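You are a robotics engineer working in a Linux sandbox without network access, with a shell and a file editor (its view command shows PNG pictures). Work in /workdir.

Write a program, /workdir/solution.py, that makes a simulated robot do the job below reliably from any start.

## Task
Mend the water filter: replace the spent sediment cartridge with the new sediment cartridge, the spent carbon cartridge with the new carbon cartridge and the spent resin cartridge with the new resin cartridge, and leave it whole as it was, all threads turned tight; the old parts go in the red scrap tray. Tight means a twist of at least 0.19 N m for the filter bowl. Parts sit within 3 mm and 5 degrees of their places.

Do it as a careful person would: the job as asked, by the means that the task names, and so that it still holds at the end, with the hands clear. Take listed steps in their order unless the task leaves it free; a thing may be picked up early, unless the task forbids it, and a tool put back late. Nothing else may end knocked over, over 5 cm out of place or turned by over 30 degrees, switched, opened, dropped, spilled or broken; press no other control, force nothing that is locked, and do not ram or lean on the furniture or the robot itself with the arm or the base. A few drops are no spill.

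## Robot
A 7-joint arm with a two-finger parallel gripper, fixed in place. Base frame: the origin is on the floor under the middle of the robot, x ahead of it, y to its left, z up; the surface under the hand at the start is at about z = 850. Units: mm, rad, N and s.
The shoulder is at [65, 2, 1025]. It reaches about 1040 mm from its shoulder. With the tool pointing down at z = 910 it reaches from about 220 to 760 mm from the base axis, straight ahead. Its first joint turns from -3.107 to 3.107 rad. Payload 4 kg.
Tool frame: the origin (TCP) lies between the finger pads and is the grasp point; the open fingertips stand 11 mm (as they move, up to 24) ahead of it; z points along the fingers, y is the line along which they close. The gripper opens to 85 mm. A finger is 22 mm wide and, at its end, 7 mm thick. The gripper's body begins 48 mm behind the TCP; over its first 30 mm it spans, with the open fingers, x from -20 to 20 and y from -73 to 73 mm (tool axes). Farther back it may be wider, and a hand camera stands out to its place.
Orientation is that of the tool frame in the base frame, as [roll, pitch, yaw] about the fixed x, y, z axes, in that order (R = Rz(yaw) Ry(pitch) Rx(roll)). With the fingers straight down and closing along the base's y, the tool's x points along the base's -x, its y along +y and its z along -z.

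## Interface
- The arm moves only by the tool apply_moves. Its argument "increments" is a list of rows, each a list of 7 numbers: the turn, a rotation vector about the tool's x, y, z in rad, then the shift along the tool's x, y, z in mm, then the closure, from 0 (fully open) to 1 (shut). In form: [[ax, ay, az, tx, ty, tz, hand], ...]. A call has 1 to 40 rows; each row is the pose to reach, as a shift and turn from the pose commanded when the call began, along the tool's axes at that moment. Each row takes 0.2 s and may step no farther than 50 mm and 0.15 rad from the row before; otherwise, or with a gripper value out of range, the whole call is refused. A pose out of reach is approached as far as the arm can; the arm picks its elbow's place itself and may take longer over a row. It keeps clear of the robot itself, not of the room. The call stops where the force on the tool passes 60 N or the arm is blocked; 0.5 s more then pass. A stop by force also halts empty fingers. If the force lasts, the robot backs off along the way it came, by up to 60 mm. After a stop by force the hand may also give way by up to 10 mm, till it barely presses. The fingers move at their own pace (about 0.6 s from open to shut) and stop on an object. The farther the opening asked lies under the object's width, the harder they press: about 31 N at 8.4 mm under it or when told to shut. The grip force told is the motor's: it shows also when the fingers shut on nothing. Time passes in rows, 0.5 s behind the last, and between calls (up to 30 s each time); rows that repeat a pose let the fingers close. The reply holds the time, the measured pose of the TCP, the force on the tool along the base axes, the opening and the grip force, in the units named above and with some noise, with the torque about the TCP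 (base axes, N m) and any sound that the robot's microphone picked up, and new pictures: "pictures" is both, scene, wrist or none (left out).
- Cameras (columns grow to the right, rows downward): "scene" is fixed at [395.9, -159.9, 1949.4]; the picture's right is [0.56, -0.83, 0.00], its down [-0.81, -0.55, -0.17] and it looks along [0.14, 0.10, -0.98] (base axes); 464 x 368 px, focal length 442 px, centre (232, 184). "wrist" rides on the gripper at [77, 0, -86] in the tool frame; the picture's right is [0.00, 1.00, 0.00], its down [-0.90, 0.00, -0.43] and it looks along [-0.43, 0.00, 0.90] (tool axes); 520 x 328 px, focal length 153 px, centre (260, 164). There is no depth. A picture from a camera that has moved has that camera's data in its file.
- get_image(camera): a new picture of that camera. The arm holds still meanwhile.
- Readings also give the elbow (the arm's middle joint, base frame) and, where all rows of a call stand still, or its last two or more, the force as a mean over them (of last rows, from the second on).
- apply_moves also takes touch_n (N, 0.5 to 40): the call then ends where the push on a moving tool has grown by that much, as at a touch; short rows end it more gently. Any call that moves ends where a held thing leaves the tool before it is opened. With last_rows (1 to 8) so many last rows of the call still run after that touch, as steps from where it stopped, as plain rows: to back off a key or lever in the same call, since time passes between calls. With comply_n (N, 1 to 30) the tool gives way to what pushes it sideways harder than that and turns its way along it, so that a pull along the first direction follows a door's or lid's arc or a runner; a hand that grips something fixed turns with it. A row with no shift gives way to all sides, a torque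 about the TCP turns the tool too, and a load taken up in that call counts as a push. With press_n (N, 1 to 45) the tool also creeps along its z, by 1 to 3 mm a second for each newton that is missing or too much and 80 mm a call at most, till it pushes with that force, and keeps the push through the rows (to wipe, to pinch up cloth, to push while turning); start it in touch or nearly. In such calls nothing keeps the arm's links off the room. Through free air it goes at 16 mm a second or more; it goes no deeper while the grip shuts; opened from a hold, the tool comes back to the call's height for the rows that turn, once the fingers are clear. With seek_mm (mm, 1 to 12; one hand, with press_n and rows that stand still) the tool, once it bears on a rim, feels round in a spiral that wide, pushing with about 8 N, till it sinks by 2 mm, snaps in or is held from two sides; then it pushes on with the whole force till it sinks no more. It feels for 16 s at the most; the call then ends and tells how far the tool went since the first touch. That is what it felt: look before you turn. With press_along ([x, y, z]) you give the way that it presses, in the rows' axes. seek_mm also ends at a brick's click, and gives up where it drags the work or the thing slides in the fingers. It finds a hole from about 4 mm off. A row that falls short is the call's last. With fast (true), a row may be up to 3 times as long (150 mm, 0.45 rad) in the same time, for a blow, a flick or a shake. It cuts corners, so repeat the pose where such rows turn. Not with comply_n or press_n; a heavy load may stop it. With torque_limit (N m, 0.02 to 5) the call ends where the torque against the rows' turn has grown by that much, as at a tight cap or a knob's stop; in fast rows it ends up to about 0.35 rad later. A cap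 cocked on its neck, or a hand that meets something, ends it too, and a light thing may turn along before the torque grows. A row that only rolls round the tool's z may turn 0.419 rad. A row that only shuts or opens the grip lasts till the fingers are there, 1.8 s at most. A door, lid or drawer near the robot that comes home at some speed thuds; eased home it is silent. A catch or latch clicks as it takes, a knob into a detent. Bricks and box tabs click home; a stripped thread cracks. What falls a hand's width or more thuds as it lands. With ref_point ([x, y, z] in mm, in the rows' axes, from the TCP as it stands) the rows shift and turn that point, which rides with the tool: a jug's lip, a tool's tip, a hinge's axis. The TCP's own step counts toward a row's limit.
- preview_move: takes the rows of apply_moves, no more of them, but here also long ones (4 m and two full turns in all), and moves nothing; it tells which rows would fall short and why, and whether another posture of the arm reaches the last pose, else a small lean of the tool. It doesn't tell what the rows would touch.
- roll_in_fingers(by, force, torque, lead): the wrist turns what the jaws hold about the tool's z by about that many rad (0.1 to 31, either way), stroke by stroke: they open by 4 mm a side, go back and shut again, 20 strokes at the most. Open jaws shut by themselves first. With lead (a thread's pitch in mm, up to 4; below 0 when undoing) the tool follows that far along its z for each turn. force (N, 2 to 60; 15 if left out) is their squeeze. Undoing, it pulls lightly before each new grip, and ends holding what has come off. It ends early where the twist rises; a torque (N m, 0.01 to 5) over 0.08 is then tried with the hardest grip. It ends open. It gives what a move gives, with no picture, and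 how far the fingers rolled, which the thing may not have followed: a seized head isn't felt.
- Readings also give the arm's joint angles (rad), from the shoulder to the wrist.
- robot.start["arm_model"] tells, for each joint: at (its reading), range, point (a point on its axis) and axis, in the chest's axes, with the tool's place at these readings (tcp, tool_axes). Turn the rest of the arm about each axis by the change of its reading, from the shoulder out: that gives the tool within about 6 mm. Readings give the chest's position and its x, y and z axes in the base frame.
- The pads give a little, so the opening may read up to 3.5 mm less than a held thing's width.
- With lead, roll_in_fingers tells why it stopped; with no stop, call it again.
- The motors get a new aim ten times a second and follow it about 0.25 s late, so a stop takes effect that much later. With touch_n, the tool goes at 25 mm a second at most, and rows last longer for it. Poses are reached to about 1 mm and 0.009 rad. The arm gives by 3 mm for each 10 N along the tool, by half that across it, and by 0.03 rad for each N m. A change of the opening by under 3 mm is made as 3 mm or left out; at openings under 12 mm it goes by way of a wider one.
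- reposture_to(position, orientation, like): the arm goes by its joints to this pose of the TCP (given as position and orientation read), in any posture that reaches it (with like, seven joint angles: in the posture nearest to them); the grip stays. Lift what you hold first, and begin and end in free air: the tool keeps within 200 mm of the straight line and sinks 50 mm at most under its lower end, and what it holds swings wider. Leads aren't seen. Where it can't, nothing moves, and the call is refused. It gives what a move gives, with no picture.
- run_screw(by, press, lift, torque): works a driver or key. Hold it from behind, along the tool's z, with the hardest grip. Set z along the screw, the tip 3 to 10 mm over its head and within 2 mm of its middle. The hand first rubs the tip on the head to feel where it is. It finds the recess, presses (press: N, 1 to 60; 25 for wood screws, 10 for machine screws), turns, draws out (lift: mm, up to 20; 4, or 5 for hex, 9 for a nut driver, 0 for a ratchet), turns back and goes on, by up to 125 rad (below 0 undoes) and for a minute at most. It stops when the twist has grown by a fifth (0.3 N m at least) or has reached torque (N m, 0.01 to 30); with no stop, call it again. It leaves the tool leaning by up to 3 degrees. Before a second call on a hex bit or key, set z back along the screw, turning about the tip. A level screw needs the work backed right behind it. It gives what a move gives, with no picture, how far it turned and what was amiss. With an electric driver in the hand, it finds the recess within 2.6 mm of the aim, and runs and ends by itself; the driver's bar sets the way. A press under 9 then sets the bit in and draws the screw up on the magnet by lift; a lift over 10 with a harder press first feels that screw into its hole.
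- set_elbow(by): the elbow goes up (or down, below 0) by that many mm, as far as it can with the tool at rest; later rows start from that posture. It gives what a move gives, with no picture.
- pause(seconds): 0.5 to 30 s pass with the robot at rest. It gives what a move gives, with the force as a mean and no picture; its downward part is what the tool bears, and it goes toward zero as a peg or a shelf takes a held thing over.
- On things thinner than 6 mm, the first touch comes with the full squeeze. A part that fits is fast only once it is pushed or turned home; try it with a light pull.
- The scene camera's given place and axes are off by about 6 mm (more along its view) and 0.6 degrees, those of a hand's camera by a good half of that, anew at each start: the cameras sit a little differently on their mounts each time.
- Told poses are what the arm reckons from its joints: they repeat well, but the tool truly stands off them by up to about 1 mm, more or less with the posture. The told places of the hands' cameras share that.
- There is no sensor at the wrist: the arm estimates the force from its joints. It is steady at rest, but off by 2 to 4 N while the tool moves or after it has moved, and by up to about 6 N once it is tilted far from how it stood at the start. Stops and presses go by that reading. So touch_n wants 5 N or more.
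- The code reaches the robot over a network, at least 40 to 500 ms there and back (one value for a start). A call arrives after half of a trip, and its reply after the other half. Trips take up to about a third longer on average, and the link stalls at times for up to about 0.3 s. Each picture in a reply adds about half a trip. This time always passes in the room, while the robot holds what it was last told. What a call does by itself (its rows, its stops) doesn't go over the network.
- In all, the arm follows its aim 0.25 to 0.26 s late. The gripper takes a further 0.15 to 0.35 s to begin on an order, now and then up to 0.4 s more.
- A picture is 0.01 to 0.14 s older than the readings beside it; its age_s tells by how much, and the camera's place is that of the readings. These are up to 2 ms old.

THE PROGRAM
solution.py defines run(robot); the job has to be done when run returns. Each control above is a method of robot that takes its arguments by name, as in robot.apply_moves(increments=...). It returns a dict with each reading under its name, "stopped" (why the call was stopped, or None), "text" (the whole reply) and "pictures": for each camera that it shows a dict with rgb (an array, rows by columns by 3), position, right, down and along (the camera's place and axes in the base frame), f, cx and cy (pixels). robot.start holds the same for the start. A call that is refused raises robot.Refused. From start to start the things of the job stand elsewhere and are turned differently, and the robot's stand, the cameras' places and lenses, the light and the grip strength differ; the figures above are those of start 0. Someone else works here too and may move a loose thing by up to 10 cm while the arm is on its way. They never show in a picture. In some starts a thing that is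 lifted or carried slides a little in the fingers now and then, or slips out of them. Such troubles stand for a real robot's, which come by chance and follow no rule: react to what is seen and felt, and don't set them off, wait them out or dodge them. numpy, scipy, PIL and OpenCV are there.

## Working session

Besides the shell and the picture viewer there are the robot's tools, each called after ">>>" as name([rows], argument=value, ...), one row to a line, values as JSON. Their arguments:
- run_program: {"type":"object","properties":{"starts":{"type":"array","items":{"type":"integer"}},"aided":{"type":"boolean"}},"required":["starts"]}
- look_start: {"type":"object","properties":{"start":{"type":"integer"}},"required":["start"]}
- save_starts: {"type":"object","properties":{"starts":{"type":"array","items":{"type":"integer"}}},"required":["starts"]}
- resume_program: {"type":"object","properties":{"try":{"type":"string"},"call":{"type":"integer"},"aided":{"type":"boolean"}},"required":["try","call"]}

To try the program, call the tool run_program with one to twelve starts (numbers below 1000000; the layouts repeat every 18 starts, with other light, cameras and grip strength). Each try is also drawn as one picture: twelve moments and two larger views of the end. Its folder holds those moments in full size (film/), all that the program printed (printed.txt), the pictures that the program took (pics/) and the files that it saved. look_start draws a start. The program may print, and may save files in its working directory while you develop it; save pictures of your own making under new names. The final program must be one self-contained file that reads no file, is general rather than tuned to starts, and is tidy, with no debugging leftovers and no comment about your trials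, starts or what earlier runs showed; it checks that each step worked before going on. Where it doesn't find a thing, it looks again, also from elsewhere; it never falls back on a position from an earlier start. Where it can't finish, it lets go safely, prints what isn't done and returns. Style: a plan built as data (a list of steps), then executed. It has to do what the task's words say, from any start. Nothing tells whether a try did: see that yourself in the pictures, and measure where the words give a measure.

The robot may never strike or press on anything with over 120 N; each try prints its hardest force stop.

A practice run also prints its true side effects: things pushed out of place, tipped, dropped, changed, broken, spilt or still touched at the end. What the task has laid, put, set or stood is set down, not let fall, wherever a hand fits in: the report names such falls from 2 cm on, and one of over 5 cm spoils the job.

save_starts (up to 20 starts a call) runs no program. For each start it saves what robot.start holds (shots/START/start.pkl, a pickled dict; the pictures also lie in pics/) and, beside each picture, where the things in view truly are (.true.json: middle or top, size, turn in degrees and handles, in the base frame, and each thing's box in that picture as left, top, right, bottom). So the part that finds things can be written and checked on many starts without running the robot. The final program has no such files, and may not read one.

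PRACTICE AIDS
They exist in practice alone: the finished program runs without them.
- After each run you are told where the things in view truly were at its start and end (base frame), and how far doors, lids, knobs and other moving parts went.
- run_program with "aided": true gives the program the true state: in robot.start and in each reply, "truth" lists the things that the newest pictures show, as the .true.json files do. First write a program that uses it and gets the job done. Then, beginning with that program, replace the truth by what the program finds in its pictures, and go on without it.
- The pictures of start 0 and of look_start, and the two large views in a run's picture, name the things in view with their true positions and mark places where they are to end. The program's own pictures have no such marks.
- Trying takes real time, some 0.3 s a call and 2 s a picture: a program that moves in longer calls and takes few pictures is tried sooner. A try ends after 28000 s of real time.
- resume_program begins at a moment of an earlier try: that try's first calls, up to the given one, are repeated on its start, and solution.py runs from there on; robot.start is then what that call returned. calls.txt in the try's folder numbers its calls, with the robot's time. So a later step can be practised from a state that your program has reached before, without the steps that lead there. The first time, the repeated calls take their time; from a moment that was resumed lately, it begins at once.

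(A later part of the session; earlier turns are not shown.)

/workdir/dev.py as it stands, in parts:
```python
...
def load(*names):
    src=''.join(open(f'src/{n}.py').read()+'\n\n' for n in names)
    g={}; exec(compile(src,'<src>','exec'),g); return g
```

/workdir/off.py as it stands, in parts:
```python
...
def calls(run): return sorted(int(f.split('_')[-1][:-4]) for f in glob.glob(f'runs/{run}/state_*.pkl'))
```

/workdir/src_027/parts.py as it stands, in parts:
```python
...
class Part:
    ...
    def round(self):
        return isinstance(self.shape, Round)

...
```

>>> run_program(starts=[112,113,114,115,116,117,120,138,156,119,121,122], aided=false)

```text
start 112: the program ran to its end; ended at 1072 s after 543 calls; force stops 0; side effects: none; picture: runs/034_start112/film.png
truly, at the start (base frame, mm): water filter base middle [510.0, -49.0, 876.0], turned -97.0 degrees; new sediment cartridge middle [644.0, 116.0, 896.0], turned -58.0 degrees; new carbon cartridge middle [671.0, 239.0, 896.0], turned -172.0 degrees; new resin cartridge middle [556.0, 285.0, 901.0], turned -133.0 degrees; steady bar middle [510.0, -49.0, 995.0], turned -97.0 degrees; filter bowl middle [520.0, 32.0, 943.0], turned -97.0 degrees; filter bowl middle [510.0, -49.0, 943.0], turned -97.0 degrees; filter bowl middle [500.0, -130.0, 943.0], turned -97.0 degrees; spent sediment cartridge middle [520.0, 32.0, 932.0], turned -97.0 degrees; spent carbon cartridge middle [510.0, -49.0, 932.0], turned -97.0 degrees; spent resin cartridge middle [500.0, -130.0, 932.0], turned -97.0 degrees; red scrap tray top [515.0, -366.0, 854.0], turned -93.0 degrees; guest soap middle [285.0, 190.0, 862.0], turned -88.0 degrees; amber shade middle [345.0, 310.0, 857.0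], turned -89.0 degrees; toilet roll middle [285.0, -10.0, 900.0], turned -77.0 degrees
truly, at the end (base frame, mm): water filter base middle [510.0, -49.0, 876.0], turned -98.0 degrees; new sediment cartridge middle [521.0, 32.0, 932.0], turned -71.0 degrees; new carbon cartridge middle [510.0, -49.0, 932.0], turned 162.0 degrees; new resin cartridge middle [499.0, -130.0, 932.0], turned 130.0 degrees; steady bar middle [510.0, -49.0, 995.0], turned -97.0 degrees; filter bowl middle [521.0, 32.0, 943.0], turned -50.0 degrees; filter bowl middle [510.0, -49.0, 943.0], turned -74.0 degrees; filter bowl middle [499.0, -131.0, 943.0], turned -52.0 degrees; spent sediment cartridge middle [495.0, -298.0, 900.0], turned -136.0 degrees; spent carbon cartridge middle [490.0, -430.0, 900.0], turned 177.0 degrees; spent resin cartridge middle [539.0, -303.0, 900.0], turned -113.0 degrees; red scrap tray top [515.0, -366.0, 854.0], turned -93.0 degrees; empty shampoo bottle middle [385.0, -190.0, 907.0], turned -93.0 degrees; toilet roll middle [285.0, -10.0, 900.0], turned -77.0 degrees; nail lamp start button middle [767.0, -101.0, 958.0], slid to -0.0 (shut 0.0, open 3.0); guest soap middle [285.0, 190.0, 862.0], turned -88.0 degrees
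truly, parts that move: saturday lid of the weekly pill box turns from 0 (shut) to 120 (open) degrees: -0 at the start, -0 to -0 on the way, -0 at the end; nail lamp start button slides from 0 (shut) to 3 (open) mm: -0 at the start, -0 to -0 on the way, -0 at the end; uv sanitizer lid turns from 0 (shut) to 105 (open) degrees: -0 at the start, -0 to -0 on the way, -0 at the end; battery tester button slides from 0 (shut) to 3 (open) mm: -0 at the start, -0 to -0 on the way, -0 at the end; friday lid of the weekly pill box turns from 0 (shut) to 120 (open) degrees: -0 at the start, -0 to -0 on the way, -0 at the end
The filter is mended.

start 113: the program ran to its end; ended at 1195 s after 556 calls; force stops 0; side effects: none; picture: runs/034_start113/film.png
truly, at the start (base frame, mm): water filter base middle [636.0, -47.0, 876.0], turned -100.0 degrees; new sediment cartridge middle [664.0, 179.0, 896.0], turned 104.0 degrees; new carbon cartridge middle [496.0, 164.0, 901.0], turned -96.0 degrees; new resin cartridge middle [656.0, 321.0, 896.0], turned 143.0 degrees; steady bar middle [636.0, -47.0, 995.0], turned -100.0 degrees; filter bowl middle [650.0, 34.0, 943.0], turned -100.0 degrees; filter bowl middle [636.0, -47.0, 943.0], turned -100.0 degrees; filter bowl middle [621.0, -127.0, 943.0], turned -100.0 degrees; spent carbon cartridge middle [636.0, -47.0, 932.0], turned -100.0 degrees; spent resin cartridge middle [621.0, -127.0, 932.0], turned -100.0 degrees; red scrap tray top [590.0, -356.0, 854.0], turned -67.0 degrees; empty shampoo bottle middle [385.0, -190.0, 907.0], turned -93.0 degrees; toilet roll middle [285.0, -10.0, 900.0], turned -77.0 degrees
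truly, at the end (base frame, mm): water filter base middle [635.0, -47.0, 876.0], turned -100.0 degrees; new sediment cartridge middle [649.0, 33.0, 932.0], turned -24.0 degrees; new carbon cartridge middle [635.0, -47.0, 932.0], turned 170.0 degrees; new resin cartridge middle [621.0, -128.0, 932.0], turned 102.0 degrees; steady bar middle [636.0, -48.0, 995.0], turned -100.0 degrees; filter bowl middle [650.0, 34.0, 943.0], turned -53.0 degrees; filter bowl middle [635.0, -47.0, 943.0], turned -55.0 degrees; filter bowl middle [621.0, -127.0, 943.0], turned -54.0 degrees; spent sediment cartridge middle [543.0, -304.0, 900.0], turned -135.0 degrees; spent carbon cartridge middle [636.0, -409.0, 900.0], turned -154.0 degrees; spent resin cartridge middle [580.0, -288.0, 900.0], turned -92.0 degrees; red scrap tray top [590.0, -356.0, 854.0], turned -67.0 degrees; empty shampoo bottle middle [385.0, -190.0, 907.0], turned -93.0 degrees; toilet roll middle [285.0, -10.0, 900.0], turned -77.0 degrees; nail lamp start button middle [767.0, -101.0, 958.0], slid to -0.0 (shut 0.0, open 3.0); guest soap middle [285.0, 190.0, 862.0], turned -88.0 degrees
truly, parts that move: nail lamp start button slides from 0 (shut) to 3 (open) mm: -0 at the start, -0 to -0 on the way, -0 at the end; battery tester button slides from 0 (shut) to 3 (open) mm: -0 at the start, -0 to -0 on the way, -0 at the end; uv sanitizer lid turns from 0 (shut) to 105 (open) degrees: -0 at the start, -0 to -0 on the way, -0 at the end; ultrasonic cleaner lid turns from 0 (shut) to 105 (open) degrees: -0 at the start, -0 to -0 on the way, -0 at the end; uv sanitizer start button slides from 0 (shut) to 3 (open) mm: -0 at the start, -0 to -0 on the way, -0 at the end; toothbrush button slides from 0 (shut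) to 3 (open) mm: -0 at the start, -0 to -0 on the way, -0 at the end
put the steady bar back: the steady bar is not where it was
The filter is mended.

start 114: the program ran to its end; ended at 1068 s after 544 calls; force stops 0; side effects: none; picture: runs/034_start114/film.png
truly, at the start (base frame, mm): water filter base middle [579.0, -7.0, 876.0], turned -61.0 degrees; new sediment cartridge middle [645.0, 330.0, 896.0], turned -49.0 degrees; new carbon cartridge middle [667.0, 217.0, 896.0], turned 163.0 degrees; new resin cartridge middle [502.0, 219.0, 901.0], turned -111.0 degrees; steady bar middle [579.0, -7.0, 995.0], turned -61.0 degrees; filter bowl middle [540.0, 65.0, 943.0], turned -61.0 degrees; filter bowl middle [579.0, -7.0, 943.0], turned -61.0 degrees; filter bowl middle [619.0, -79.0, 943.0], turned -61.0 degrees; spent sediment cartridge middle [540.0, 65.0, 932.0], turned -61.0 degrees; spent carbon cartridge middle [579.0, -7.0, 932.0], turned -61.0 degrees; spent resin cartridge middle [619.0, -79.0, 932.0], turned -61.0 degrees; red scrap tray top [637.0, -315.0, 854.0], turned -89.0 degrees; empty shampoo bottle middle [385.0, -140.0, 907.0], turned -93.0 degrees; toilet roll middle [285.0, 40.0, 900.0], turned -77.0 degrees
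truly, at the end (base frame, mm): water filter base middle [579.0, -7.0, 876.0], turned -62.0 degrees; new sediment cartridge middle [540.0, 65.0, 932.0], turned -71.0 degrees; new carbon cartridge middle [579.0, -7.0, 932.0], turned 28.0 degrees; new resin cartridge middle [618.0, -79.0, 932.0], turned 146.0 degrees; steady bar middle [579.0, -7.0, 995.0], turned -62.0 degrees; filter bowl middle [540.0, 65.0, 943.0], turned -15.0 degrees; filter bowl middle [579.0, -7.0, 943.0], turned -14.0 degrees; filter bowl middle [618.0, -80.0, 943.0], turned -15.0 degrees; spent sediment cartridge middle [616.0, -246.0, 900.0], turned -139.0 degrees; spent carbon cartridge middle [618.0, -380.0, 900.0], turned -118.0 degrees; spent resin cartridge middle [616.0, -315.0, 900.0], turned -129.0 degrees; empty shampoo bottle middle [385.0, -140.0, 907.0], turned -93.0 degrees; toilet roll middle [285.0, 40.0, 900.0], turned -77.0 degrees; nail lamp start button middle [767.0, -51.0, 958.0], slid to -0.0 (shut 0.0, open 3.0); new cartridge tray middle [519.0, 276.0, 854.0], turned -105.0 degrees; guest soap middle [285.0, 240.0, 862.0], turned -88.0 degrees
truly, parts that move: nail lamp start button slides from 0 (shut) to 3 (open) mm: -0 at the start, -0 to -0 on the way, -0 at the end; uv sanitizer start button slides from 0 (shut) to 3 (open) mm: -0 at the start, -0 to -0 on the way, -0 at the end; uv sanitizer lid turns from 0 (shut) to 105 (open) degrees: -0 at the start, -0 to -0 on the way, -0 at the end; battery tester button slides from 0 (shut) to 3 (open) mm: -0 at the start, -0 to -0 on the way, -0 at the end; toothbrush button slides from 0 (shut) to 3 (open) mm: -0 at the start, -0 to -0 on the way, -0 at the end; saturday lid of the weekly pill box turns from 0 (shut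) to 120 (open) degrees: -0 at the start, -0 to -0 on the way, -0 at the end
The filter is mended.

start 115: the program ran to its end; ended at 1263 s after 541 calls; force stops 0; side effects: none; picture: runs/034_start115/film.png
truly, at the start (base frame, mm): water filter base middle [613.0, -162.0, 876.0], turned -90.0 degrees; new sediment cartridge middle [676.0, 60.0, 896.0], turned 15.0 degrees; new carbon cartridge middle [502.0, 1.0, 896.0], turned -163.0 degrees; new resin cartridge middle [487.0, 159.0, 896.0], turned 151.0 degrees; steady bar middle [613.0, -162.0, 995.0], turned -90.0 degrees; filter bowl middle [613.0, -80.0, 943.0], turned -90.0 degrees; filter bowl middle [613.0, -162.0, 943.0], turned -90.0 degrees; filter bowl middle [613.0, -244.0, 943.0], turned -90.0 degrees; spent sediment cartridge middle [613.0, -80.0, 932.0], turned -90.0 degrees; spent carbon cartridge middle [613.0, -162.0, 932.0], turned -90.0 degrees; spent resin cartridge middle [613.0, -244.0, 932.0], turned -90.0 degrees; red scrap tray top [513.0, -429.0, 854.0], turned -86.0 degrees; empty shampoo bottle middle [385.0, -290.0, 907.0], turned -93.0 degrees; toilet roll middle [285.0, -110.0, 900.0], turned -77.0 degrees; red scrap tray middle [513.0, -429.0, 865.0], turned -86.0 degrees; nail lamp start button middle [767.0, -201.0, 958.0], slid to -0.0 (shut 0.0, open 3.0)
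truly, at the end (base frame, mm): water filter base middle [612.0, -162.0, 876.0], turned -90.0 degrees; new sediment cartridge middle [613.0, -80.0, 932.0], turned 2.0 degrees; new carbon cartridge middle [613.0, -162.0, 932.0], turned 111.0 degrees; new resin cartridge middle [612.0, -244.0, 932.0], turned 102.0 degrees; steady bar middle [612.0, -161.0, 995.0], turned -91.0 degrees; filter bowl middle [613.0, -80.0, 943.0], turned -67.0 degrees; filter bowl middle [612.0, -162.0, 943.0], turned -40.0 degrees; filter bowl middle [612.0, -244.0, 943.0], turned -64.0 degrees; spent sediment cartridge middle [487.0, -364.0, 900.0], turned -121.0 degrees; spent carbon cartridge middle [496.0, -496.0, 900.0], turned -145.0 degrees; spent resin cartridge middle [490.0, -431.0, 900.0], turned -105.0 degrees; red scrap tray top [513.0, -429.0, 854.0], turned -86.0 degrees; toilet roll middle [285.0, -110.0, 900.0], turned -77.0 degrees; empty shampoo bottle middle [385.0, -290.0, 907.0], turned -93.0 degrees; nail lamp start button middle [767.0, -201.0, 958.0], slid to -0.0 (shut 0.0, open 3.0); guest soap middle [285.0, 90.0, 862.0], turned -88.0 degrees
truly, parts that move: nail lamp start button slides from 0 (shut) to 3 (open) mm: -0 at the start, -0 to -0 on the way, -0 at the end; uv sanitizer lid turns from 0 (shut) to 105 (open) degrees: -0 at the start, -0 to -0 on the way, -0 at the end; battery tester button slides from 0 (shut) to 3 (open) mm: -0 at the start, -0 to -0 on the way, -0 at the end; uv sanitizer start button slides from 0 (shut) to 3 (open) mm: -0 at the start, -0 to -0 on the way, -0 at the end; saturday lid of the weekly pill box turns from 0 (shut) to 120 (open) degrees: -0 at the start, -0 to -0 on the way, -0 at the end; friday lid of the weekly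 pill box turns from 0 (shut) to 120 (open) degrees: -0 at the start, -0 to -0 on the way, -0 at the end
The filter is mended.

start 116: the program ran to its end; ended at 1047 s after 544 calls; force stops 0; side effects: none; picture: runs/034_start116/film.png
truly, at the start (base frame, mm): water filter base middle [566.0, -97.0, 876.0], turned -106.0 degrees; new sediment cartridge middle [548.0, 317.0, 901.0], turned -36.0 degrees; new carbon cartridge middle [685.0, 150.0, 896.0], turned 27.0 degrees; new resin cartridge middle [494.0, 123.0, 896.0], turned 74.0 degrees; steady bar middle [566.0, -97.0, 995.0], turned -106.0 degrees; filter bowl middle [589.0, -18.0, 943.0], turned -106.0 degrees; filter bowl middle [566.0, -97.0, 943.0], turned -106.0 degrees; filter bowl middle [543.0, -176.0, 943.0], turned -106.0 degrees; spent sediment cartridge middle [589.0, -18.0, 932.0], turned -106.0 degrees; spent carbon cartridge middle [566.0, -97.0, 932.0], turned -106.0 degrees; spent resin cartridge middle [543.0, -176.0, 932.0], turned -106.0 degrees; red scrap tray top [605.0, -365.0, 854.0], turned -95.0 degrees; guest soap middle [285.0, 190.0, 862.0], turned -88.0 degrees; amber shade middle [345.0, 310.0, 857.0], turned -89.0 degrees; new cartridge tray middle [570.0, 240.0, 854.0], turned -90.0 degrees; toilet roll middle [285.0, -10.0, 900.0], turned -77.0 degrees
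truly, at the end (base frame, mm): water filter base middle [566.0, -97.0, 876.0], turned -107.0 degrees; new sediment cartridge middle [590.0, -19.0, 932.0], turned 43.0 degrees; new carbon cartridge middle [566.0, -97.0, 932.0], turned 25.0 degrees; new resin cartridge middle [542.0, -176.0, 932.0], turned 38.0 degrees; steady bar middle [566.0, -98.0, 995.0], turned -107.0 degrees; filter bowl middle [590.0, -19.0, 943.0], turned -15.0 degrees; filter bowl middle [566.0, -97.0, 943.0], turned -60.0 degrees; filter bowl middle [542.0, -176.0, 943.0], turned -85.0 degrees; spent sediment cartridge middle [587.0, -295.0, 900.0], turned -134.0 degrees; spent carbon cartridge middle [575.0, -429.0, 900.0], turned -44.0 degrees; spent resin cartridge middle [581.0, -361.0, 900.0], turned -122.0 degrees; empty shampoo bottle middle [385.0, -190.0, 907.0], turned -93.0 degrees; toilet roll middle [285.0, -10.0, 900.0], turned -77.0 degrees; nail lamp start button middle [767.0, -101.0, 958.0], slid to -0.0 (shut 0.0, open 3.0); guest soap middle [285.0, 190.0, 862.0], turned -88.0 degrees; nail lamp middle [800.0, -65.0, 903.0], turned -90.0 degrees
truly, parts that move: nail lamp start button slides from 0 (shut) to 3 (open) mm: -0 at the start, -0 to -0 on the way, -0 at the end; uv sanitizer start button slides from 0 (shut) to 3 (open) mm: -0 at the start, -0 to -0 on the way, -0 at the end; uv sanitizer lid turns from 0 (shut) to 105 (open) degrees: -0 at the start, -0 to -0 on the way, -0 at the end; saturday lid of the weekly pill box turns from 0 (shut) to 120 (open) degrees: -0 at the start, -0 to -0 on the way, -0 at the end; friday lid of the weekly pill box turns from 0 (shut) to 120 (open) degrees: -0 at the start, -0 to -0 on the way, -0 at the end; battery tester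 button slides from 0 (shut) to 3 (open) mm: -0 at the start, -0 to -0 on the way, -0 at the end
The filter is mended.

start 117: the program ran to its end; ended at 1230 s after 556 calls; force stops 0; side effects: none; picture: runs/034_start117/film.png
truly, at the start (base frame, mm): water filter base middle [532.0, 49.0, 876.0], turned -105.0 degrees; new sediment cartridge middle [664.0, 292.0, 896.0], turned -152.0 degrees; new carbon cartridge middle [665.0, 424.0, 896.0], turned 0.0 degrees; new resin cartridge middle [540.0, 342.0, 901.0], turned -44.0 degrees; steady bar middle [532.0, 49.0, 995.0], turned -105.0 degrees; filter bowl middle [553.0, 128.0, 943.0], turned -105.0 degrees; filter bowl middle [532.0, 49.0, 943.0], turned -105.0 degrees; filter bowl middle [511.0, -31.0, 943.0], turned -105.0 degrees; spent sediment cartridge middle [553.0, 128.0, 932.0], turned -105.0 degrees; spent carbon cartridge middle [532.0, 49.0, 932.0], turned -105.0 degrees; spent resin cartridge middle [511.0, -31.0, 932.0], turned -105.0 degrees; red scrap tray top [626.0, -234.0, 854.0], turned -100.0 degrees; toilet roll middle [285.0, 90.0, 900.0], turned -77.0 degrees; empty shampoo bottle middle [385.0, -90.0, 907.0], turned -93.0 degrees; guest soap middle [285.0, 290.0, 862.0], turned -88.0 degrees; new cartridge tray middle [559.0, 333.0, 854.0], turned -94.0 degrees
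truly, at the end (base frame, mm): water filter base middle [531.0, 49.0, 876.0], turned -104.0 degrees; new sediment cartridge middle [550.0, 128.0, 932.0], turned 60.0 degrees; new carbon cartridge middle [531.0, 49.0, 932.0], turned -29.0 degrees; new resin cartridge middle [511.0, -30.0, 932.0], turned -152.0 degrees; steady bar middle [531.0, 49.0, 995.0], turned -104.0 degrees; filter bowl middle [550.0, 129.0, 943.0], turned -58.0 degrees; filter bowl middle [531.0, 49.0, 943.0], turned -56.0 degrees; filter bowl middle [511.0, -31.0, 943.0], turned -59.0 degrees; spent sediment cartridge middle [618.0, -166.0, 900.0], turned -136.0 degrees; spent carbon cartridge middle [595.0, -296.0, 900.0], turned -139.0 degrees; spent resin cartridge middle [607.0, -229.0, 900.0], turned -169.0 degrees; red scrap tray top [626.0, -234.0, 854.0], turned -100.0 degrees; empty shampoo bottle middle [385.0, -90.0, 907.0], turned -93.0 degrees; toilet roll middle [285.0, 90.0, 900.0], turned -77.0 degrees; nail lamp start button middle [767.0, -1.0, 958.0], slid to -0.0 (shut 0.0, open 3.0); guest soap middle [285.0, 290.0, 862.0], turned -88.0 degrees
truly, parts that move: nail lamp start button slides from 0 (shut) to 3 (open) mm: -0 at the start, -0 to -0 on the way, -0 at the end; uv sanitizer lid turns from 0 (shut) to 105 (open) degrees: -0 at the start, -0 to -0 on the way, -0 at the end; uv sanitizer start button slides from 0 (shut) to 3 (open) mm: -0 at the start, -0 to -0 on the way, -0 at the end; battery tester button slides from 0 (shut) to 3 (open) mm: -0 at the start, -0 to -0 on the way, -0 at the end; toothbrush button slides from 0 (shut) to 3 (open) mm: -0 at the start, -0 to -0 on the way, -0 at the end; saturday lid of the weekly pill box turns from 0 (shut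) to 120 (open) degrees: -0 at the start, -0 to -0 on the way, -0 at the end
put the steady bar back: the steady bar is not where it was
The filter is mended.

start 120: the program ran to its end; ended at 1251 s after 543 calls; force stops 0; side effects: none; picture: runs/034_start120/film.png
truly, at the start (base frame, mm): water filter base middle [682.0, -50.0, 876.0], turned -130.0 degrees; new sediment cartridge middle [593.0, 203.0, 896.0], turned -36.0 degrees; new carbon cartridge middle [587.0, 323.0, 896.0], turned 63.0 degrees; new resin cartridge middle [765.0, 188.0, 896.0], turned 22.0 degrees; steady bar middle [682.0, -50.0, 995.0], turned -130.0 degrees; filter bowl middle [736.0, 13.0, 943.0], turned -130.0 degrees; filter bowl middle [682.0, -50.0, 943.0], turned -130.0 degrees; filter bowl middle [629.0, -112.0, 943.0], turned -130.0 degrees; spent sediment cartridge middle [736.0, 13.0, 932.0], turned -130.0 degrees; spent carbon cartridge middle [682.0, -50.0, 932.0], turned -130.0 degrees; spent resin cartridge middle [629.0, -112.0, 932.0], turned -130.0 degrees; red scrap tray top [675.0, -316.0, 854.0], turned -99.0 degrees; empty shampoo bottle middle [485.0, -140.0, 907.0], turned -93.0 degrees; toilet roll middle [385.0, 40.0, 900.0], turned -77.0 degrees
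truly, at the end (base frame, mm): water filter base middle [682.0, -49.0, 876.0], turned -130.0 degrees; new sediment cartridge middle [734.0, 14.0, 932.0], turned -32.0 degrees; new carbon cartridge middle [682.0, -50.0, 932.0], turned 74.0 degrees; new resin cartridge middle [630.0, -112.0, 932.0], turned -4.0 degrees; steady bar middle [682.0, -49.0, 995.0], turned -130.0 degrees; filter bowl middle [735.0, 14.0, 943.0], turned -62.0 degrees; filter bowl middle [682.0, -49.0, 943.0], turned -84.0 degrees; filter bowl middle [629.0, -112.0, 943.0], turned -85.0 degrees; spent sediment cartridge middle [662.0, -247.0, 900.0], turned -154.0 degrees; spent carbon cartridge middle [652.0, -311.0, 900.0], turned -153.0 degrees; spent resin cartridge middle [706.0, -254.0, 900.0], turned -140.0 degrees; red scrap tray top [675.0, -316.0, 854.0], turned -99.0 degrees; toilet roll middle [385.0, 40.0, 900.0], turned -77.0 degrees; empty shampoo bottle middle [485.0, -140.0, 907.0], turned -93.0 degrees; guest soap middle [385.0, 240.0, 862.0], turned -88.0 degrees
truly, parts that move: nail lamp start button slides from 0 (shut) to 3 (open) mm: -0 at the start, -0 to -0 on the way, -0 at the end; uv sanitizer start button slides from 0 (shut) to 3 (open) mm: -0 at the start, -0 to -0 on the way, -0 at the end; uv sanitizer lid turns from 0 (shut) to 105 (open) degrees: -0 at the start, -0 to -0 on the way, -0 at the end; saturday lid of the weekly pill box turns from 0 (shut) to 120 (open) degrees: -0 at the start, -0 to -0 on the way, -0 at the end; friday lid of the weekly pill box turns from 0 (shut) to 120 (open) degrees: -0 at the start, -0 to -0 on the way, -0 at the end; battery tester button slides from 0 (shut) to 3 (open) mm: -0 at the start, -0 to -0 on the way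, -0 at the end
The filter is mended.

start 138: the program ran to its end; ended at 1828 s after 765 calls; force stops 0; side effects: none; picture: runs/034_start138/film.png
truly, at the start (base frame, mm): water filter base middle [682.0, -50.0, 876.0], turned -130.0 degrees; new sediment cartridge middle [593.0, 203.0, 896.0], turned -36.0 degrees; new carbon cartridge middle [587.0, 323.0, 896.0], turned 63.0 degrees; new resin cartridge middle [765.0, 188.0, 896.0], turned 22.0 degrees; steady bar middle [682.0, -50.0, 995.0], turned -130.0 degrees; filter bowl middle [736.0, 13.0, 943.0], turned -130.0 degrees; filter bowl middle [682.0, -50.0, 943.0], turned -130.0 degrees; filter bowl middle [629.0, -112.0, 943.0], turned -130.0 degrees; spent sediment cartridge middle [736.0, 13.0, 932.0], turned -130.0 degrees; spent carbon cartridge middle [682.0, -50.0, 932.0], turned -130.0 degrees; spent resin cartridge middle [629.0, -112.0, 932.0], turned -130.0 degrees; red scrap tray top [675.0, -316.0, 854.0], turned -99.0 degrees; toilet roll middle [385.0, 40.0, 900.0], turned -77.0 degrees; empty shampoo bottle middle [485.0, -140.0, 907.0], turned -93.0 degrees
truly, at the end (base frame, mm): water filter base middle [682.0, -48.0, 876.0], turned -130.0 degrees; new sediment cartridge middle [734.0, 15.0, 932.0], turned -31.0 degrees; new carbon cartridge middle [681.0, -48.0, 932.0], turned 51.0 degrees; new resin cartridge middle [630.0, -112.0, 932.0], turned -2.0 degrees; steady bar middle [681.0, -48.0, 995.0], turned -129.0 degrees; filter bowl middle [734.0, 15.0, 943.0], turned -61.0 degrees; filter bowl middle [682.0, -48.0, 943.0], turned 169.0 degrees; filter bowl middle [629.0, -112.0, 943.0], turned -62.0 degrees; spent sediment cartridge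 middle [662.0, -247.0, 900.0], turned -152.0 degrees; spent carbon cartridge middle [651.0, -313.0, 900.0], turned -156.0 degrees; spent resin cartridge middle [704.0, -253.0, 900.0], turned -142.0 degrees; red scrap tray top [675.0, -316.0, 854.0], turned -99.0 degrees; toilet roll middle [385.0, 40.0, 900.0], turned -77.0 degrees; empty shampoo bottle middle [485.0, -172.0, 907.0], turned -86.0 degrees; guest soap middle [385.0, 240.0, 862.0], turned -88.0 degrees
truly, parts that move: nail lamp start button slides from 0 (shut) to 3 (open) mm: -0 at the start, -0 to -0 on the way, -0 at the end; uv sanitizer start button slides from 0 (shut) to 3 (open) mm: -0 at the start, -0 to -0 on the way, -0 at the end; uv sanitizer lid turns from 0 (shut) to 105 (open) degrees: -0 at the start, -0 to -0 on the way, -0 at the end; saturday lid of the weekly pill box turns from 0 (shut) to 120 (open) degrees: -0 at the start, -0 to -0 on the way, -0 at the end; friday lid of the weekly pill box turns from 0 (shut) to 120 (open) degrees: -0 at the start, -0 to -0 on the way, -0 at the end; battery tester button slides from 0 (shut) to 3 (open) mm: -0 at the start, -0 to -0 on the way, -0 at the end
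unscrew the carbon bowl and stand it aside: it slipped out of the fingers
unscrew the carbon bowl and stand it aside: the arm was stopped in row 1: the held thing left the tool; the commanded pose is now the measured one
put the carbon bowl back: it slipped out of the fingers
put the carbon bowl back: something is in the way of the carbon bowl
put the carbon bowl back: something is in the way of the carbon bowl
put the carbon bowl back: something is in the way of the carbon bowl
put the carbon bowl back: something is in the way of the carbon bowl
put the carbon bowl back: something is in the way of the carbon bowl
The filter is mended.

start 156: the program ran to its end; ended at 1342 s after 607 calls; force stops 0; side effects: none; picture: runs/034_start156/film.png
truly, at the start (base frame, mm): water filter base middle [682.0, -50.0, 876.0], turned -130.0 degrees; new sediment cartridge middle [593.0, 203.0, 896.0], turned -36.0 degrees; new carbon cartridge middle [587.0, 323.0, 896.0], turned 63.0 degrees; new resin cartridge middle [765.0, 188.0, 896.0], turned 22.0 degrees; steady bar middle [682.0, -50.0, 995.0], turned -130.0 degrees; filter bowl middle [736.0, 13.0, 943.0], turned -130.0 degrees; filter bowl middle [682.0, -50.0, 943.0], turned -130.0 degrees; filter bowl middle [629.0, -112.0, 943.0], turned -130.0 degrees; spent sediment cartridge middle [736.0, 13.0, 932.0], turned -130.0 degrees; spent carbon cartridge middle [682.0, -50.0, 932.0], turned -130.0 degrees; spent resin cartridge middle [629.0, -112.0, 932.0], turned -130.0 degrees; red scrap tray top [675.0, -316.0, 854.0], turned -99.0 degrees; empty shampoo bottle middle [485.0, -140.0, 907.0], turned -93.0 degrees; toilet roll middle [385.0, 40.0, 900.0], turned -77.0 degrees
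truly, at the end (base frame, mm): water filter base middle [687.0, -36.0, 876.0], turned -135.0 degrees; new sediment cartridge middle [745.0, 23.0, 932.0], turned -32.0 degrees; new carbon cartridge middle [687.0, -36.0, 932.0], turned 45.0 degrees; new resin cartridge middle [630.0, -94.0, 932.0], turned 0.0 degrees; steady bar middle [688.0, -36.0, 995.0], turned -134.0 degrees; filter bowl middle [745.0, 22.0, 943.0], turned -78.0 degrees; filter bowl middle [687.0, -36.0, 943.0], turned -90.0 degrees; filter bowl middle [630.0, -94.0, 943.0], turned -90.0 degrees; spent sediment cartridge middle [662.0, -247.0, 900.0], turned -155.0 degrees; spent carbon cartridge middle [643.0, -378.0, 900.0], turned 162.0 degrees; spent resin cartridge middle [651.0, -313.0, 900.0], turned -155.0 degrees; red scrap tray top [675.0, -316.0, 854.0], turned -99.0 degrees; toilet roll middle [385.0, 40.0, 900.0], turned -77.0 degrees; empty shampoo bottle middle [485.0, -140.0, 907.0], turned -93.0 degrees; guest soap middle [385.0, 240.0, 862.0], turned -88.0 degrees
truly, parts that move: nail lamp start button slides from 0 (shut) to 3 (open) mm: -0 at the start, -0 to -0 on the way, -0 at the end; uv sanitizer start button slides from 0 (shut) to 3 (open) mm: -0 at the start, -0 to -0 on the way, -0 at the end; uv sanitizer lid turns from 0 (shut) to 105 (open) degrees: -0 at the start, -0 to -0 on the way, -0 at the end; saturday lid of the weekly pill box turns from 0 (shut) to 120 (open) degrees: -0 at the start, -0 to -0 on the way, -0 at the end; friday lid of the weekly pill box turns from 0 (shut) to 120 (open) degrees: -0 at the start, -0 to -0 on the way, -0 at the end; battery tester button slides from 0 (shut) to 3 (open) mm: -0 at the start, -0 to -0 on the way, -0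 at the end
put the sediment bowl back: there is no way to put the sediment bowl down
The filter is mended.

start 119: the program ran to its end; ended at 1061 s after 542 calls; force stops 0; side effects: none; picture: runs/034_start119/film.png
truly, at the start (base frame, mm): water filter base middle [537.0, -77.0, 876.0], turned -66.0 degrees; new sediment cartridge middle [671.0, 159.0, 896.0], turned -121.0 degrees; new carbon cartridge middle [594.0, 194.0, 901.0], turned -55.0 degrees; new resin cartridge middle [489.0, 109.0, 896.0], turned 75.0 degrees; steady bar middle [537.0, -77.0, 995.0], turned -66.0 degrees; filter bowl middle [504.0, -2.0, 943.0], turned -66.0 degrees; filter bowl middle [537.0, -77.0, 943.0], turned -66.0 degrees; filter bowl middle [571.0, -151.0, 943.0], turned -66.0 degrees; spent sediment cartridge middle [504.0, -2.0, 932.0], turned -66.0 degrees; spent carbon cartridge middle [537.0, -77.0, 932.0], turned -66.0 degrees; spent resin cartridge middle [571.0, -151.0, 932.0], turned -66.0 degrees; red scrap tray top [625.0, -358.0, 854.0], turned -90.0 degrees; empty shampoo bottle middle [385.0, -190.0, 907.0], turned -93.0 degrees; toilet roll middle [285.0, -10.0, 900.0], turned -77.0 degrees; red scrap tray middle [625.0, -358.0, 865.0], turned -90.0 degrees; nail lamp start button middle [767.0, -101.0, 958.0], slid to -0.0 (shut 0.0, open 3.0)
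truly, at the end (base frame, mm): water filter base middle [537.0, -77.0, 876.0], turned -66.0 degrees; new sediment cartridge middle [503.0, -1.0, 932.0], turned -136.0 degrees; new carbon cartridge middle [537.0, -76.0, 932.0], turned -130.0 degrees; new resin cartridge middle [570.0, -151.0, 932.0], turned -2.0 degrees; steady bar middle [537.0, -76.0, 995.0], turned -66.0 degrees; filter bowl middle [503.0, -2.0, 943.0], turned -18.0 degrees; filter bowl middle [537.0, -77.0, 943.0], turned -18.0 degrees; filter bowl middle [570.0, -151.0, 943.0], turned -20.0 degrees; spent sediment cartridge middle [603.0, -291.0, 900.0], turned -93.0 degrees; spent carbon cartridge middle [646.0, -424.0, 900.0], turned -92.0 degrees; spent resin cartridge middle [603.0, -358.0, 900.0], turned -105.0 degrees; empty shampoo bottle middle [385.0, -190.0, 907.0], turned -93.0 degrees; toilet roll middle [285.0, -10.0, 900.0], turned -77.0 degrees; nail lamp start button middle [767.0, -101.0, 958.0], slid to -0.0 (shut 0.0, open 3.0); nail lamp middle [800.0, -65.0, 903.0], turned -90.0 degrees
truly, parts that move: nail lamp start button slides from 0 (shut) to 3 (open) mm: -0 at the start, -0 to -0 on the way, -0 at the end; uv sanitizer lid turns from 0 (shut) to 105 (open) degrees: -0 at the start, -0 to -0 on the way, -0 at the end; uv sanitizer start button slides from 0 (shut) to 3 (open) mm: -0 at the start, -0 to -0 on the way, -0 at the end; battery tester button slides from 0 (shut) to 3 (open) mm: -0 at the start, -0 to -0 on the way, -0 at the end; ultrasonic cleaner lid turns from 0 (shut) to 105 (open) degrees: -0 at the start, -0 to -0 on the way, -0 at the end
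The filter is mended.

start 121: the program ran to its end; ended at 1120 s after 543 calls; force stops 0; side effects: none; picture: runs/034_start121/film.png
truly, at the start (base frame, mm): water filter base middle [508.0, -51.0, 876.0], turned -87.0 degrees; new sediment cartridge middle [665.0, 228.0, 896.0], turned -23.0 degrees; new carbon cartridge middle [585.0, 361.0, 901.0], turned -176.0 degrees; new resin cartridge middle [488.0, 328.0, 896.0], turned -69.0 degrees; steady bar middle [508.0, -51.0, 995.0], turned -87.0 degrees; filter bowl middle [504.0, 31.0, 943.0], turned -87.0 degrees; filter bowl middle [508.0, -51.0, 943.0], turned -87.0 degrees; filter bowl middle [513.0, -133.0, 943.0], turned -87.0 degrees; spent sediment cartridge middle [504.0, 31.0, 932.0], turned -87.0 degrees; spent carbon cartridge middle [508.0, -51.0, 932.0], turned -87.0 degrees; spent resin cartridge middle [513.0, -133.0, 932.0], turned -87.0 degrees; red scrap tray top [621.0, -310.0, 854.0], turned -91.0 degrees; empty shampoo bottle middle [385.0, -140.0, 907.0], turned -93.0 degrees; toilet roll middle [285.0, 40.0, 900.0], turned -77.0 degrees
truly, at the end (base frame, mm): water filter base middle [508.0, -51.0, 876.0], turned -87.0 degrees; new sediment cartridge middle [503.0, 30.0, 932.0], turned -178.0 degrees; new carbon cartridge middle [507.0, -52.0, 932.0], turned 117.0 degrees; new resin cartridge middle [511.0, -133.0, 932.0], turned -123.0 degrees; steady bar middle [508.0, -52.0, 995.0], turned -87.0 degrees; filter bowl middle [504.0, 31.0, 943.0], turned -40.0 degrees; filter bowl middle [508.0, -51.0, 943.0], turned -41.0 degrees; filter bowl middle [512.0, -133.0, 943.0], turned -42.0 degrees; spent sediment cartridge middle [603.0, -242.0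, 900.0], turned -117.0 degrees; spent carbon cartridge middle [622.0, -375.0, 900.0], turned -136.0 degrees; spent resin cartridge middle [600.0, -309.0, 900.0], turned -104.0 degrees; red scrap tray top [621.0, -310.0, 854.0], turned -91.0 degrees; empty shampoo bottle middle [385.0, -140.0, 907.0], turned -93.0 degrees; toilet roll middle [285.0, 40.0, 900.0], turned -77.0 degrees; nail lamp start button middle [767.0, -51.0, 958.0], slid to -0.0 (shut 0.0, open 3.0); nail lamp middle [800.0, -15.0, 903.0], turned -90.0 degrees
truly, parts that move: nail lamp start button slides from 0 (shut) to 3 (open) mm: -0 at the start, -0 to -0 on the way, -0 at the end; uv sanitizer lid turns from 0 (shut) to 105 (open) degrees: -0 at the start, -0 to -0 on the way, -0 at the end; uv sanitizer start button slides from 0 (shut) to 3 (open) mm: -0 at the start, -0 to -0 on the way, -0 at the end; battery tester button slides from 0 (shut) to 3 (open) mm: -0 at the start, -0 to -0 on the way, -0 at the end; saturday lid of the weekly pill box turns from 0 (shut) to 120 (open) degrees: -0 at the start, -0 to -0 on the way, -0 at the end; friday lid of the weekly pill box turns from 0 (shut) to 120 (open) degrees: -0 at the start, -0 to -0 on the way, -0 at the end; thursday lid of the weekly pill box turns from 0 (shut) to 120 (open) degrees: -0 at the start, -0 to -0 on the way, -0 at the end
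The filter is mended.

start 122: the program ran to its end; ended at 1103 s after 576 calls; force stops 0; side effects: none; picture: runs/034_start122/film.png
truly, at the start (base frame, mm): water filter base middle [514.0, 216.0, 876.0], turned -110.0 degrees; new sediment cartridge middle [671.0, 432.0, 896.0], turned -148.0 degrees; new carbon cartridge middle [488.0, 405.0, 896.0], turned 83.0 degrees; new resin cartridge middle [658.0, 638.0, 896.0], turned -150.0 degrees; steady bar middle [514.0, 216.0, 995.0], turned -110.0 degrees; filter bowl middle [542.0, 293.0, 943.0], turned -110.0 degrees; filter bowl middle [514.0, 216.0, 943.0], turned -110.0 degrees; filter bowl middle [487.0, 139.0, 943.0], turned -110.0 degrees; spent sediment cartridge middle [542.0, 293.0, 932.0], turned -110.0 degrees; spent carbon cartridge middle [514.0, 216.0, 932.0], turned -110.0 degrees; spent resin cartridge middle [487.0, 139.0, 932.0], turned -110.0 degrees; red scrap tray top [549.0, -59.0, 854.0], turned -87.0 degrees; toilet roll middle [285.0, 290.0, 900.0], turned -77.0 degrees; empty shampoo bottle middle [385.0, 110.0, 907.0], turned -93.0 degrees; guest soap middle [285.0, 490.0, 862.0], turned -88.0 degrees
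truly, at the end (base frame, mm): water filter base middle [513.0, 217.0, 876.0], turned -109.0 degrees; new sediment cartridge middle [541.0, 294.0, 932.0], turned -152.0 degrees; steady bar middle [513.0, 217.0, 995.0], turned -109.0 degrees; filter bowl middle [541.0, 294.0, 943.0], turned -67.0 degrees; filter bowl middle [513.0, 217.0, 943.0], turned -64.0 degrees; filter bowl middle [486.0, 140.0, 943.0], turned -41.0 degrees; spent sediment cartridge middle [522.0, 6.0, 900.0], turned -141.0 degrees; spent carbon cartridge middle [573.0, -125.0, 900.0], turned -103.0 degrees; spent resin cartridge middle [525.0, -60.0, 900.0], turned -134.0 degrees; empty shampoo bottle middle [385.0, 110.0, 907.0], turned -93.0 degrees; toilet roll middle [285.0, 290.0, 900.0], turned -77.0 degrees; nail lamp start button middle [767.0, 199.0, 958.0], slid to -0.0 (shut 0.0, open 3.0); red scrap tray middle [549.0, -59.0, 865.0], turned -87.0 degrees
truly, parts that move: nail lamp start button slides from 0 (shut) to 3 (open) mm: -0 at the start, -0 to -0 on the way, -0 at the end; uv sanitizer lid turns from 0 (shut) to 105 (open) degrees: -0 at the start, -0 to -0 on the way, -0 at the end; uv sanitizer start button slides from 0 (shut) to 3 (open) mm: -0 at the start, -0 to -0 on the way, -0 at the end; battery tester button slides from 0 (shut) to 3 (open) mm: -0 at the start, -0 to -0 on the way, -0 at the end; toothbrush button slides from 0 (shut) to 3 (open) mm: -0 at the start, -0 to -0 on the way, -0 at the end; saturday lid of the weekly pill box turns from 0 (shut) to 120 (open) degrees: -0 at the start, -0 to -0 on the way, -0 at the end; friday lid of the weekly pill box turns from 0 (shut) to 120 (open) degrees: -0 at the start, -0 to -0 on the way, -0 at the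 end
The filter is mended.
```

View /workdir/runs/034_start138/film.png

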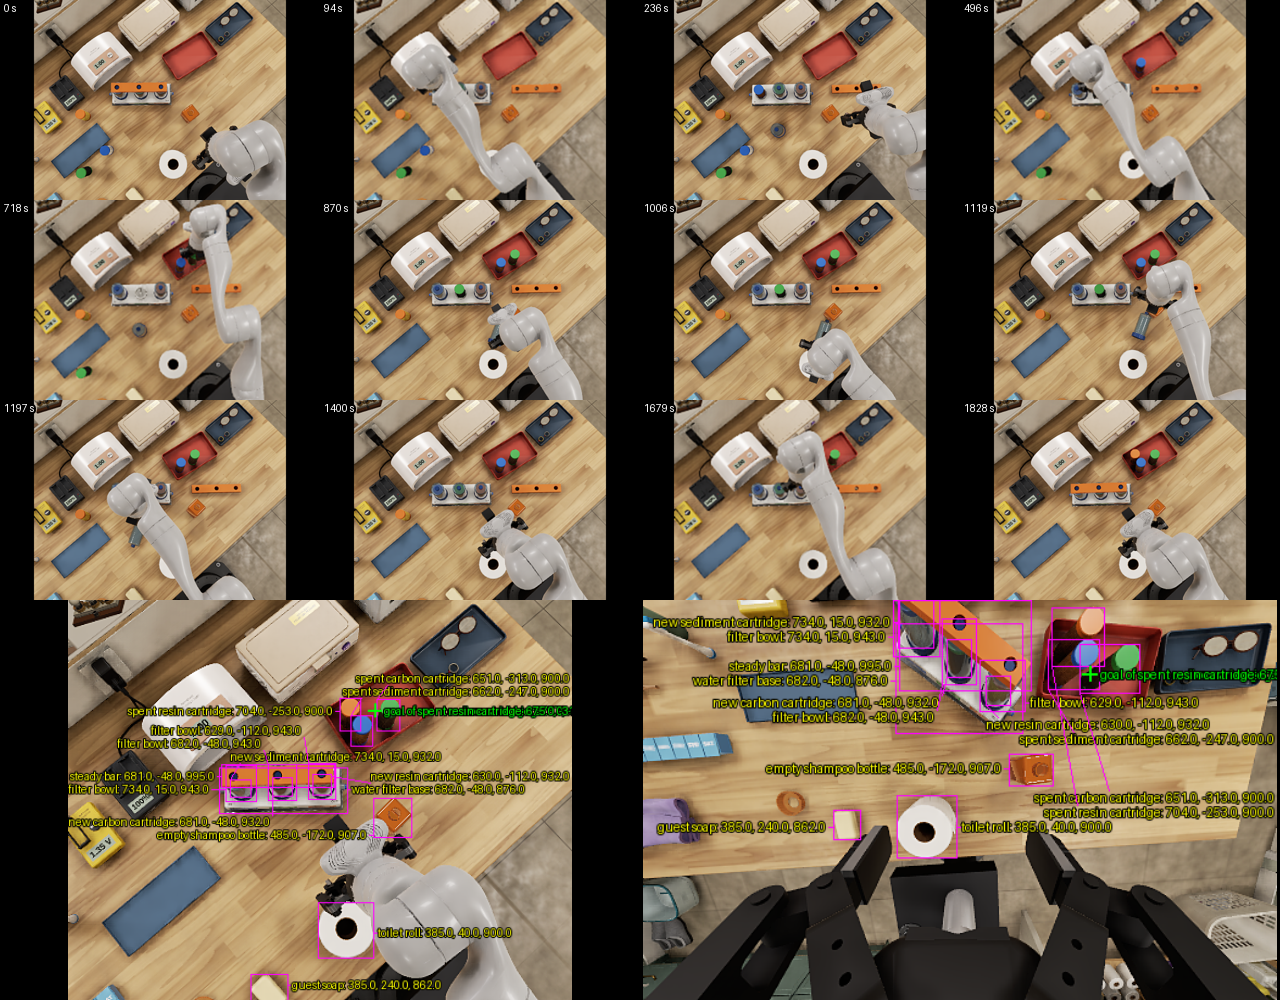

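```bash
cd /workdir && cat > poses.py <<'EOF'
"""TCP poses of the wrist pictures of a final-build try"""
import sys,glob,json,numpy as np
run,a,b=sys.argv[1],float(sys.argv[2]),float(sys.argv[3])
L=[l.split() for l in open(f'runs/{run}/calls.txt')]
gets=[(int(l[0]),float(l[1])) for l in L if l[3]=='get_image']
fs=sorted(glob.glob(f'runs/{run}/pics/*.json'),key=lambda p:int(p.split('/')[-1].split('_')[0])); fs=[f for f in fs if '/000_' not in f and 'true' not in f]
C=np.array([[0,1,0],[-.9017,0,-.4323],[-.4323,0,.9017]]).T
for (n,t),f in zip(gets,fs):
    if a<=t<=b and 'wrist' in f:
        j=json.load(open(f)); R=np.array([j['right'],j['down'],j['along']]).T@C.T; p=np.array(j['position'])-R@[77,0,-86]
        print(n,t,f.split('/')[-1][:-11],p.round(),R[:,2].round(2),'h%.0f'%np.degrees(np.arctan2(R[1,0],R[0,0])))
EOF
python3 poses.py 034_start156 270 480
```

```text
148 275.4 177 [ 593.  -43. 1097.] [ 0.15  0.   -0.99] h1
151 280.4 180 [736.  13. 997.] [ 0.16  0.   -0.99] h1
154 285.8 184 [736.  13. 969.] [ 0.15  0.   -0.99] h1
155 286.3 185 [736.  13. 969.] [ 0.15  0.   -0.99] h1
160 293.6 190 [ 737.   13. 1047.] [ 0.16  0.01 -0.99] h1
162 296.8 192 [ 576.   60. 1048.] [ 0.3   0.03 -0.95] h7
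164 300.3 194 [577.  61. 994.] [ 0.29  0.03 -0.95] h7
167 305.2 198 [577.  60. 944.] [ 0.29  0.03 -0.95] h7
169 307.7 200 [577.  60. 945.] [ 0.3   0.03 -0.95] h7
172 312.8 203 [ 592.  -41. 1108.] [ 0.3   0.   -0.95] h1
175 317.1 206 [ 735.   14. 1097.] [ 0.3   0.   -0.95] h1
180 326.4 212 [ 735.   12. 1011.] [ 0.3   0.01 -0.95] h1
182 328.7 214 [ 736.   13. 1012.] [ 0.3   0.01 -0.95] h1
185 336.8 218 [ 737.   14. 1004.] [ 0.3   0.   -0.95] h1
188 342.8 221 [ 592.  -42. 1121.] [ 0.3   0.   -0.95] h1
191 347.2 224 [ 734.   14. 1095.] [ 0.3   0.01 -0.95] h2
196 357.4 230 [ 735.   16. 1004.] [ 0.3   0.01 -0.95] h1
198 359.6 232 [ 736.   16. 1004.] [ 0.3   0.01 -0.95] h2
201 369.9 235 [ 736.   16. 1004.] [ 0.29  0.   -0.96] h2
204 375.9 238 [ 593.  -42. 1122.] [ 0.29  0.   -0.96] h2
207 380.2 242 [ 734.   15. 1094.] [ 0.3   0.01 -0.95] h2
214 392.6 249 [ 734.   17. 1004.] [ 0.3   0.01 -0.95] h2
216 395.0 251 [ 734.   17. 1004.] [ 0.3   0.01 -0.95] h2
219 414.7 255 [ 733.   19. 1004.] [ 0.26 -0.01 -0.97] h-1
222 420.7 258 [ 593.  -41. 1121.] [ 0.29  0.   -0.96] h1
225 425.1 261 [ 743.   26. 1093.] [ 0.3   0.01 -0.95] h2
228 428.3 264 [ 743.   25. 1092.] [ 0.3   0.01 -0.95] h1
230 430.5 266 [ 743.   25. 1092.] [ 0.3   0.01 -0.95] h1
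233 450.3 270 [ 737.   24. 1089.] [ 0.31  0.01 -0.95] h1
237 456.0 274 [ 601.  -33. 1121.] [ 0.29  0.02 -0.96] h2
240 460.4 277 [ 743.   25. 1094.] [ 0.3   0.01 -0.95] h2
244 468.5 281 [ 743.   26. 1011.] [ 0.29  0.01 -0.96] h2
246 470.8 283 [ 743.   26. 1010.] [ 0.3   0.01 -0.95] h3
249 479.6 287 [ 744.   23. 1003.] [ 0.31  0.01 -0.95] h2
```

```bash
cd /workdir && cmp solution.py final_027.py && echo same && wc -l solution.py && ls -d */ | head -80 && ls -d *034* */*034* 2>/dev/null
```

```text
same
1939 solution.py
pics/
runs/
shots/
src/
src_014/
src_017/
src_021/
src_027/
start0/
v/
runs/034_start112
runs/034_start113
runs/034_start114
runs/034_start115
runs/034_start116
runs/034_start117
runs/034_start119
runs/034_start120
runs/034_start121
runs/034_start122
runs/034_start138
runs/034_start156
```

```bash
cd /workdir && ls runs/034_start122 runs/034_start122/film && ls runs/034_start122/pics | grep png | wc -l && cat runs/034_start122/printed.txt | head -60 && ls runs/034_start122/pics | grep png | tail -40
```

```text
runs/034_start122:
calls.txt
film
film.png
pics
printed.txt
solution.py

runs/034_start122/film:
00_0s.png
01_36s.png
02_74s.png
03_130s.png
04_190s.png
05_279s.png
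06_448s.png
07_562s.png
08_732s.png
09_848s.png
10_975s.png
11_1103s.png
189
The filter is mended.
518_wrist.png
521_wrist.png
523_wrist.png
524_scene.png
526_wrist.png
528_wrist.png
531_wrist.png
533_wrist.png
536_wrist.png
539_wrist.png
544_wrist.png
546_wrist.png
550_wrist.png
555_wrist.png
557_wrist.png
559_wrist.png
562_wrist.png
564_wrist.png
567_wrist.png
570_wrist.png
574_wrist.png
575_wrist.png
579_wrist.png
581_wrist.png
583_wrist.png
587_wrist.png
593_wrist.png
595_wrist.png
596_scene.png
600_wrist.png
602_wrist.png
605_wrist.png
607_wrist.png
610_wrist.png
613_wrist.png
616_wrist.png
617_wrist.png
621_wrist.png
624_wrist.png
625_scene.png
```

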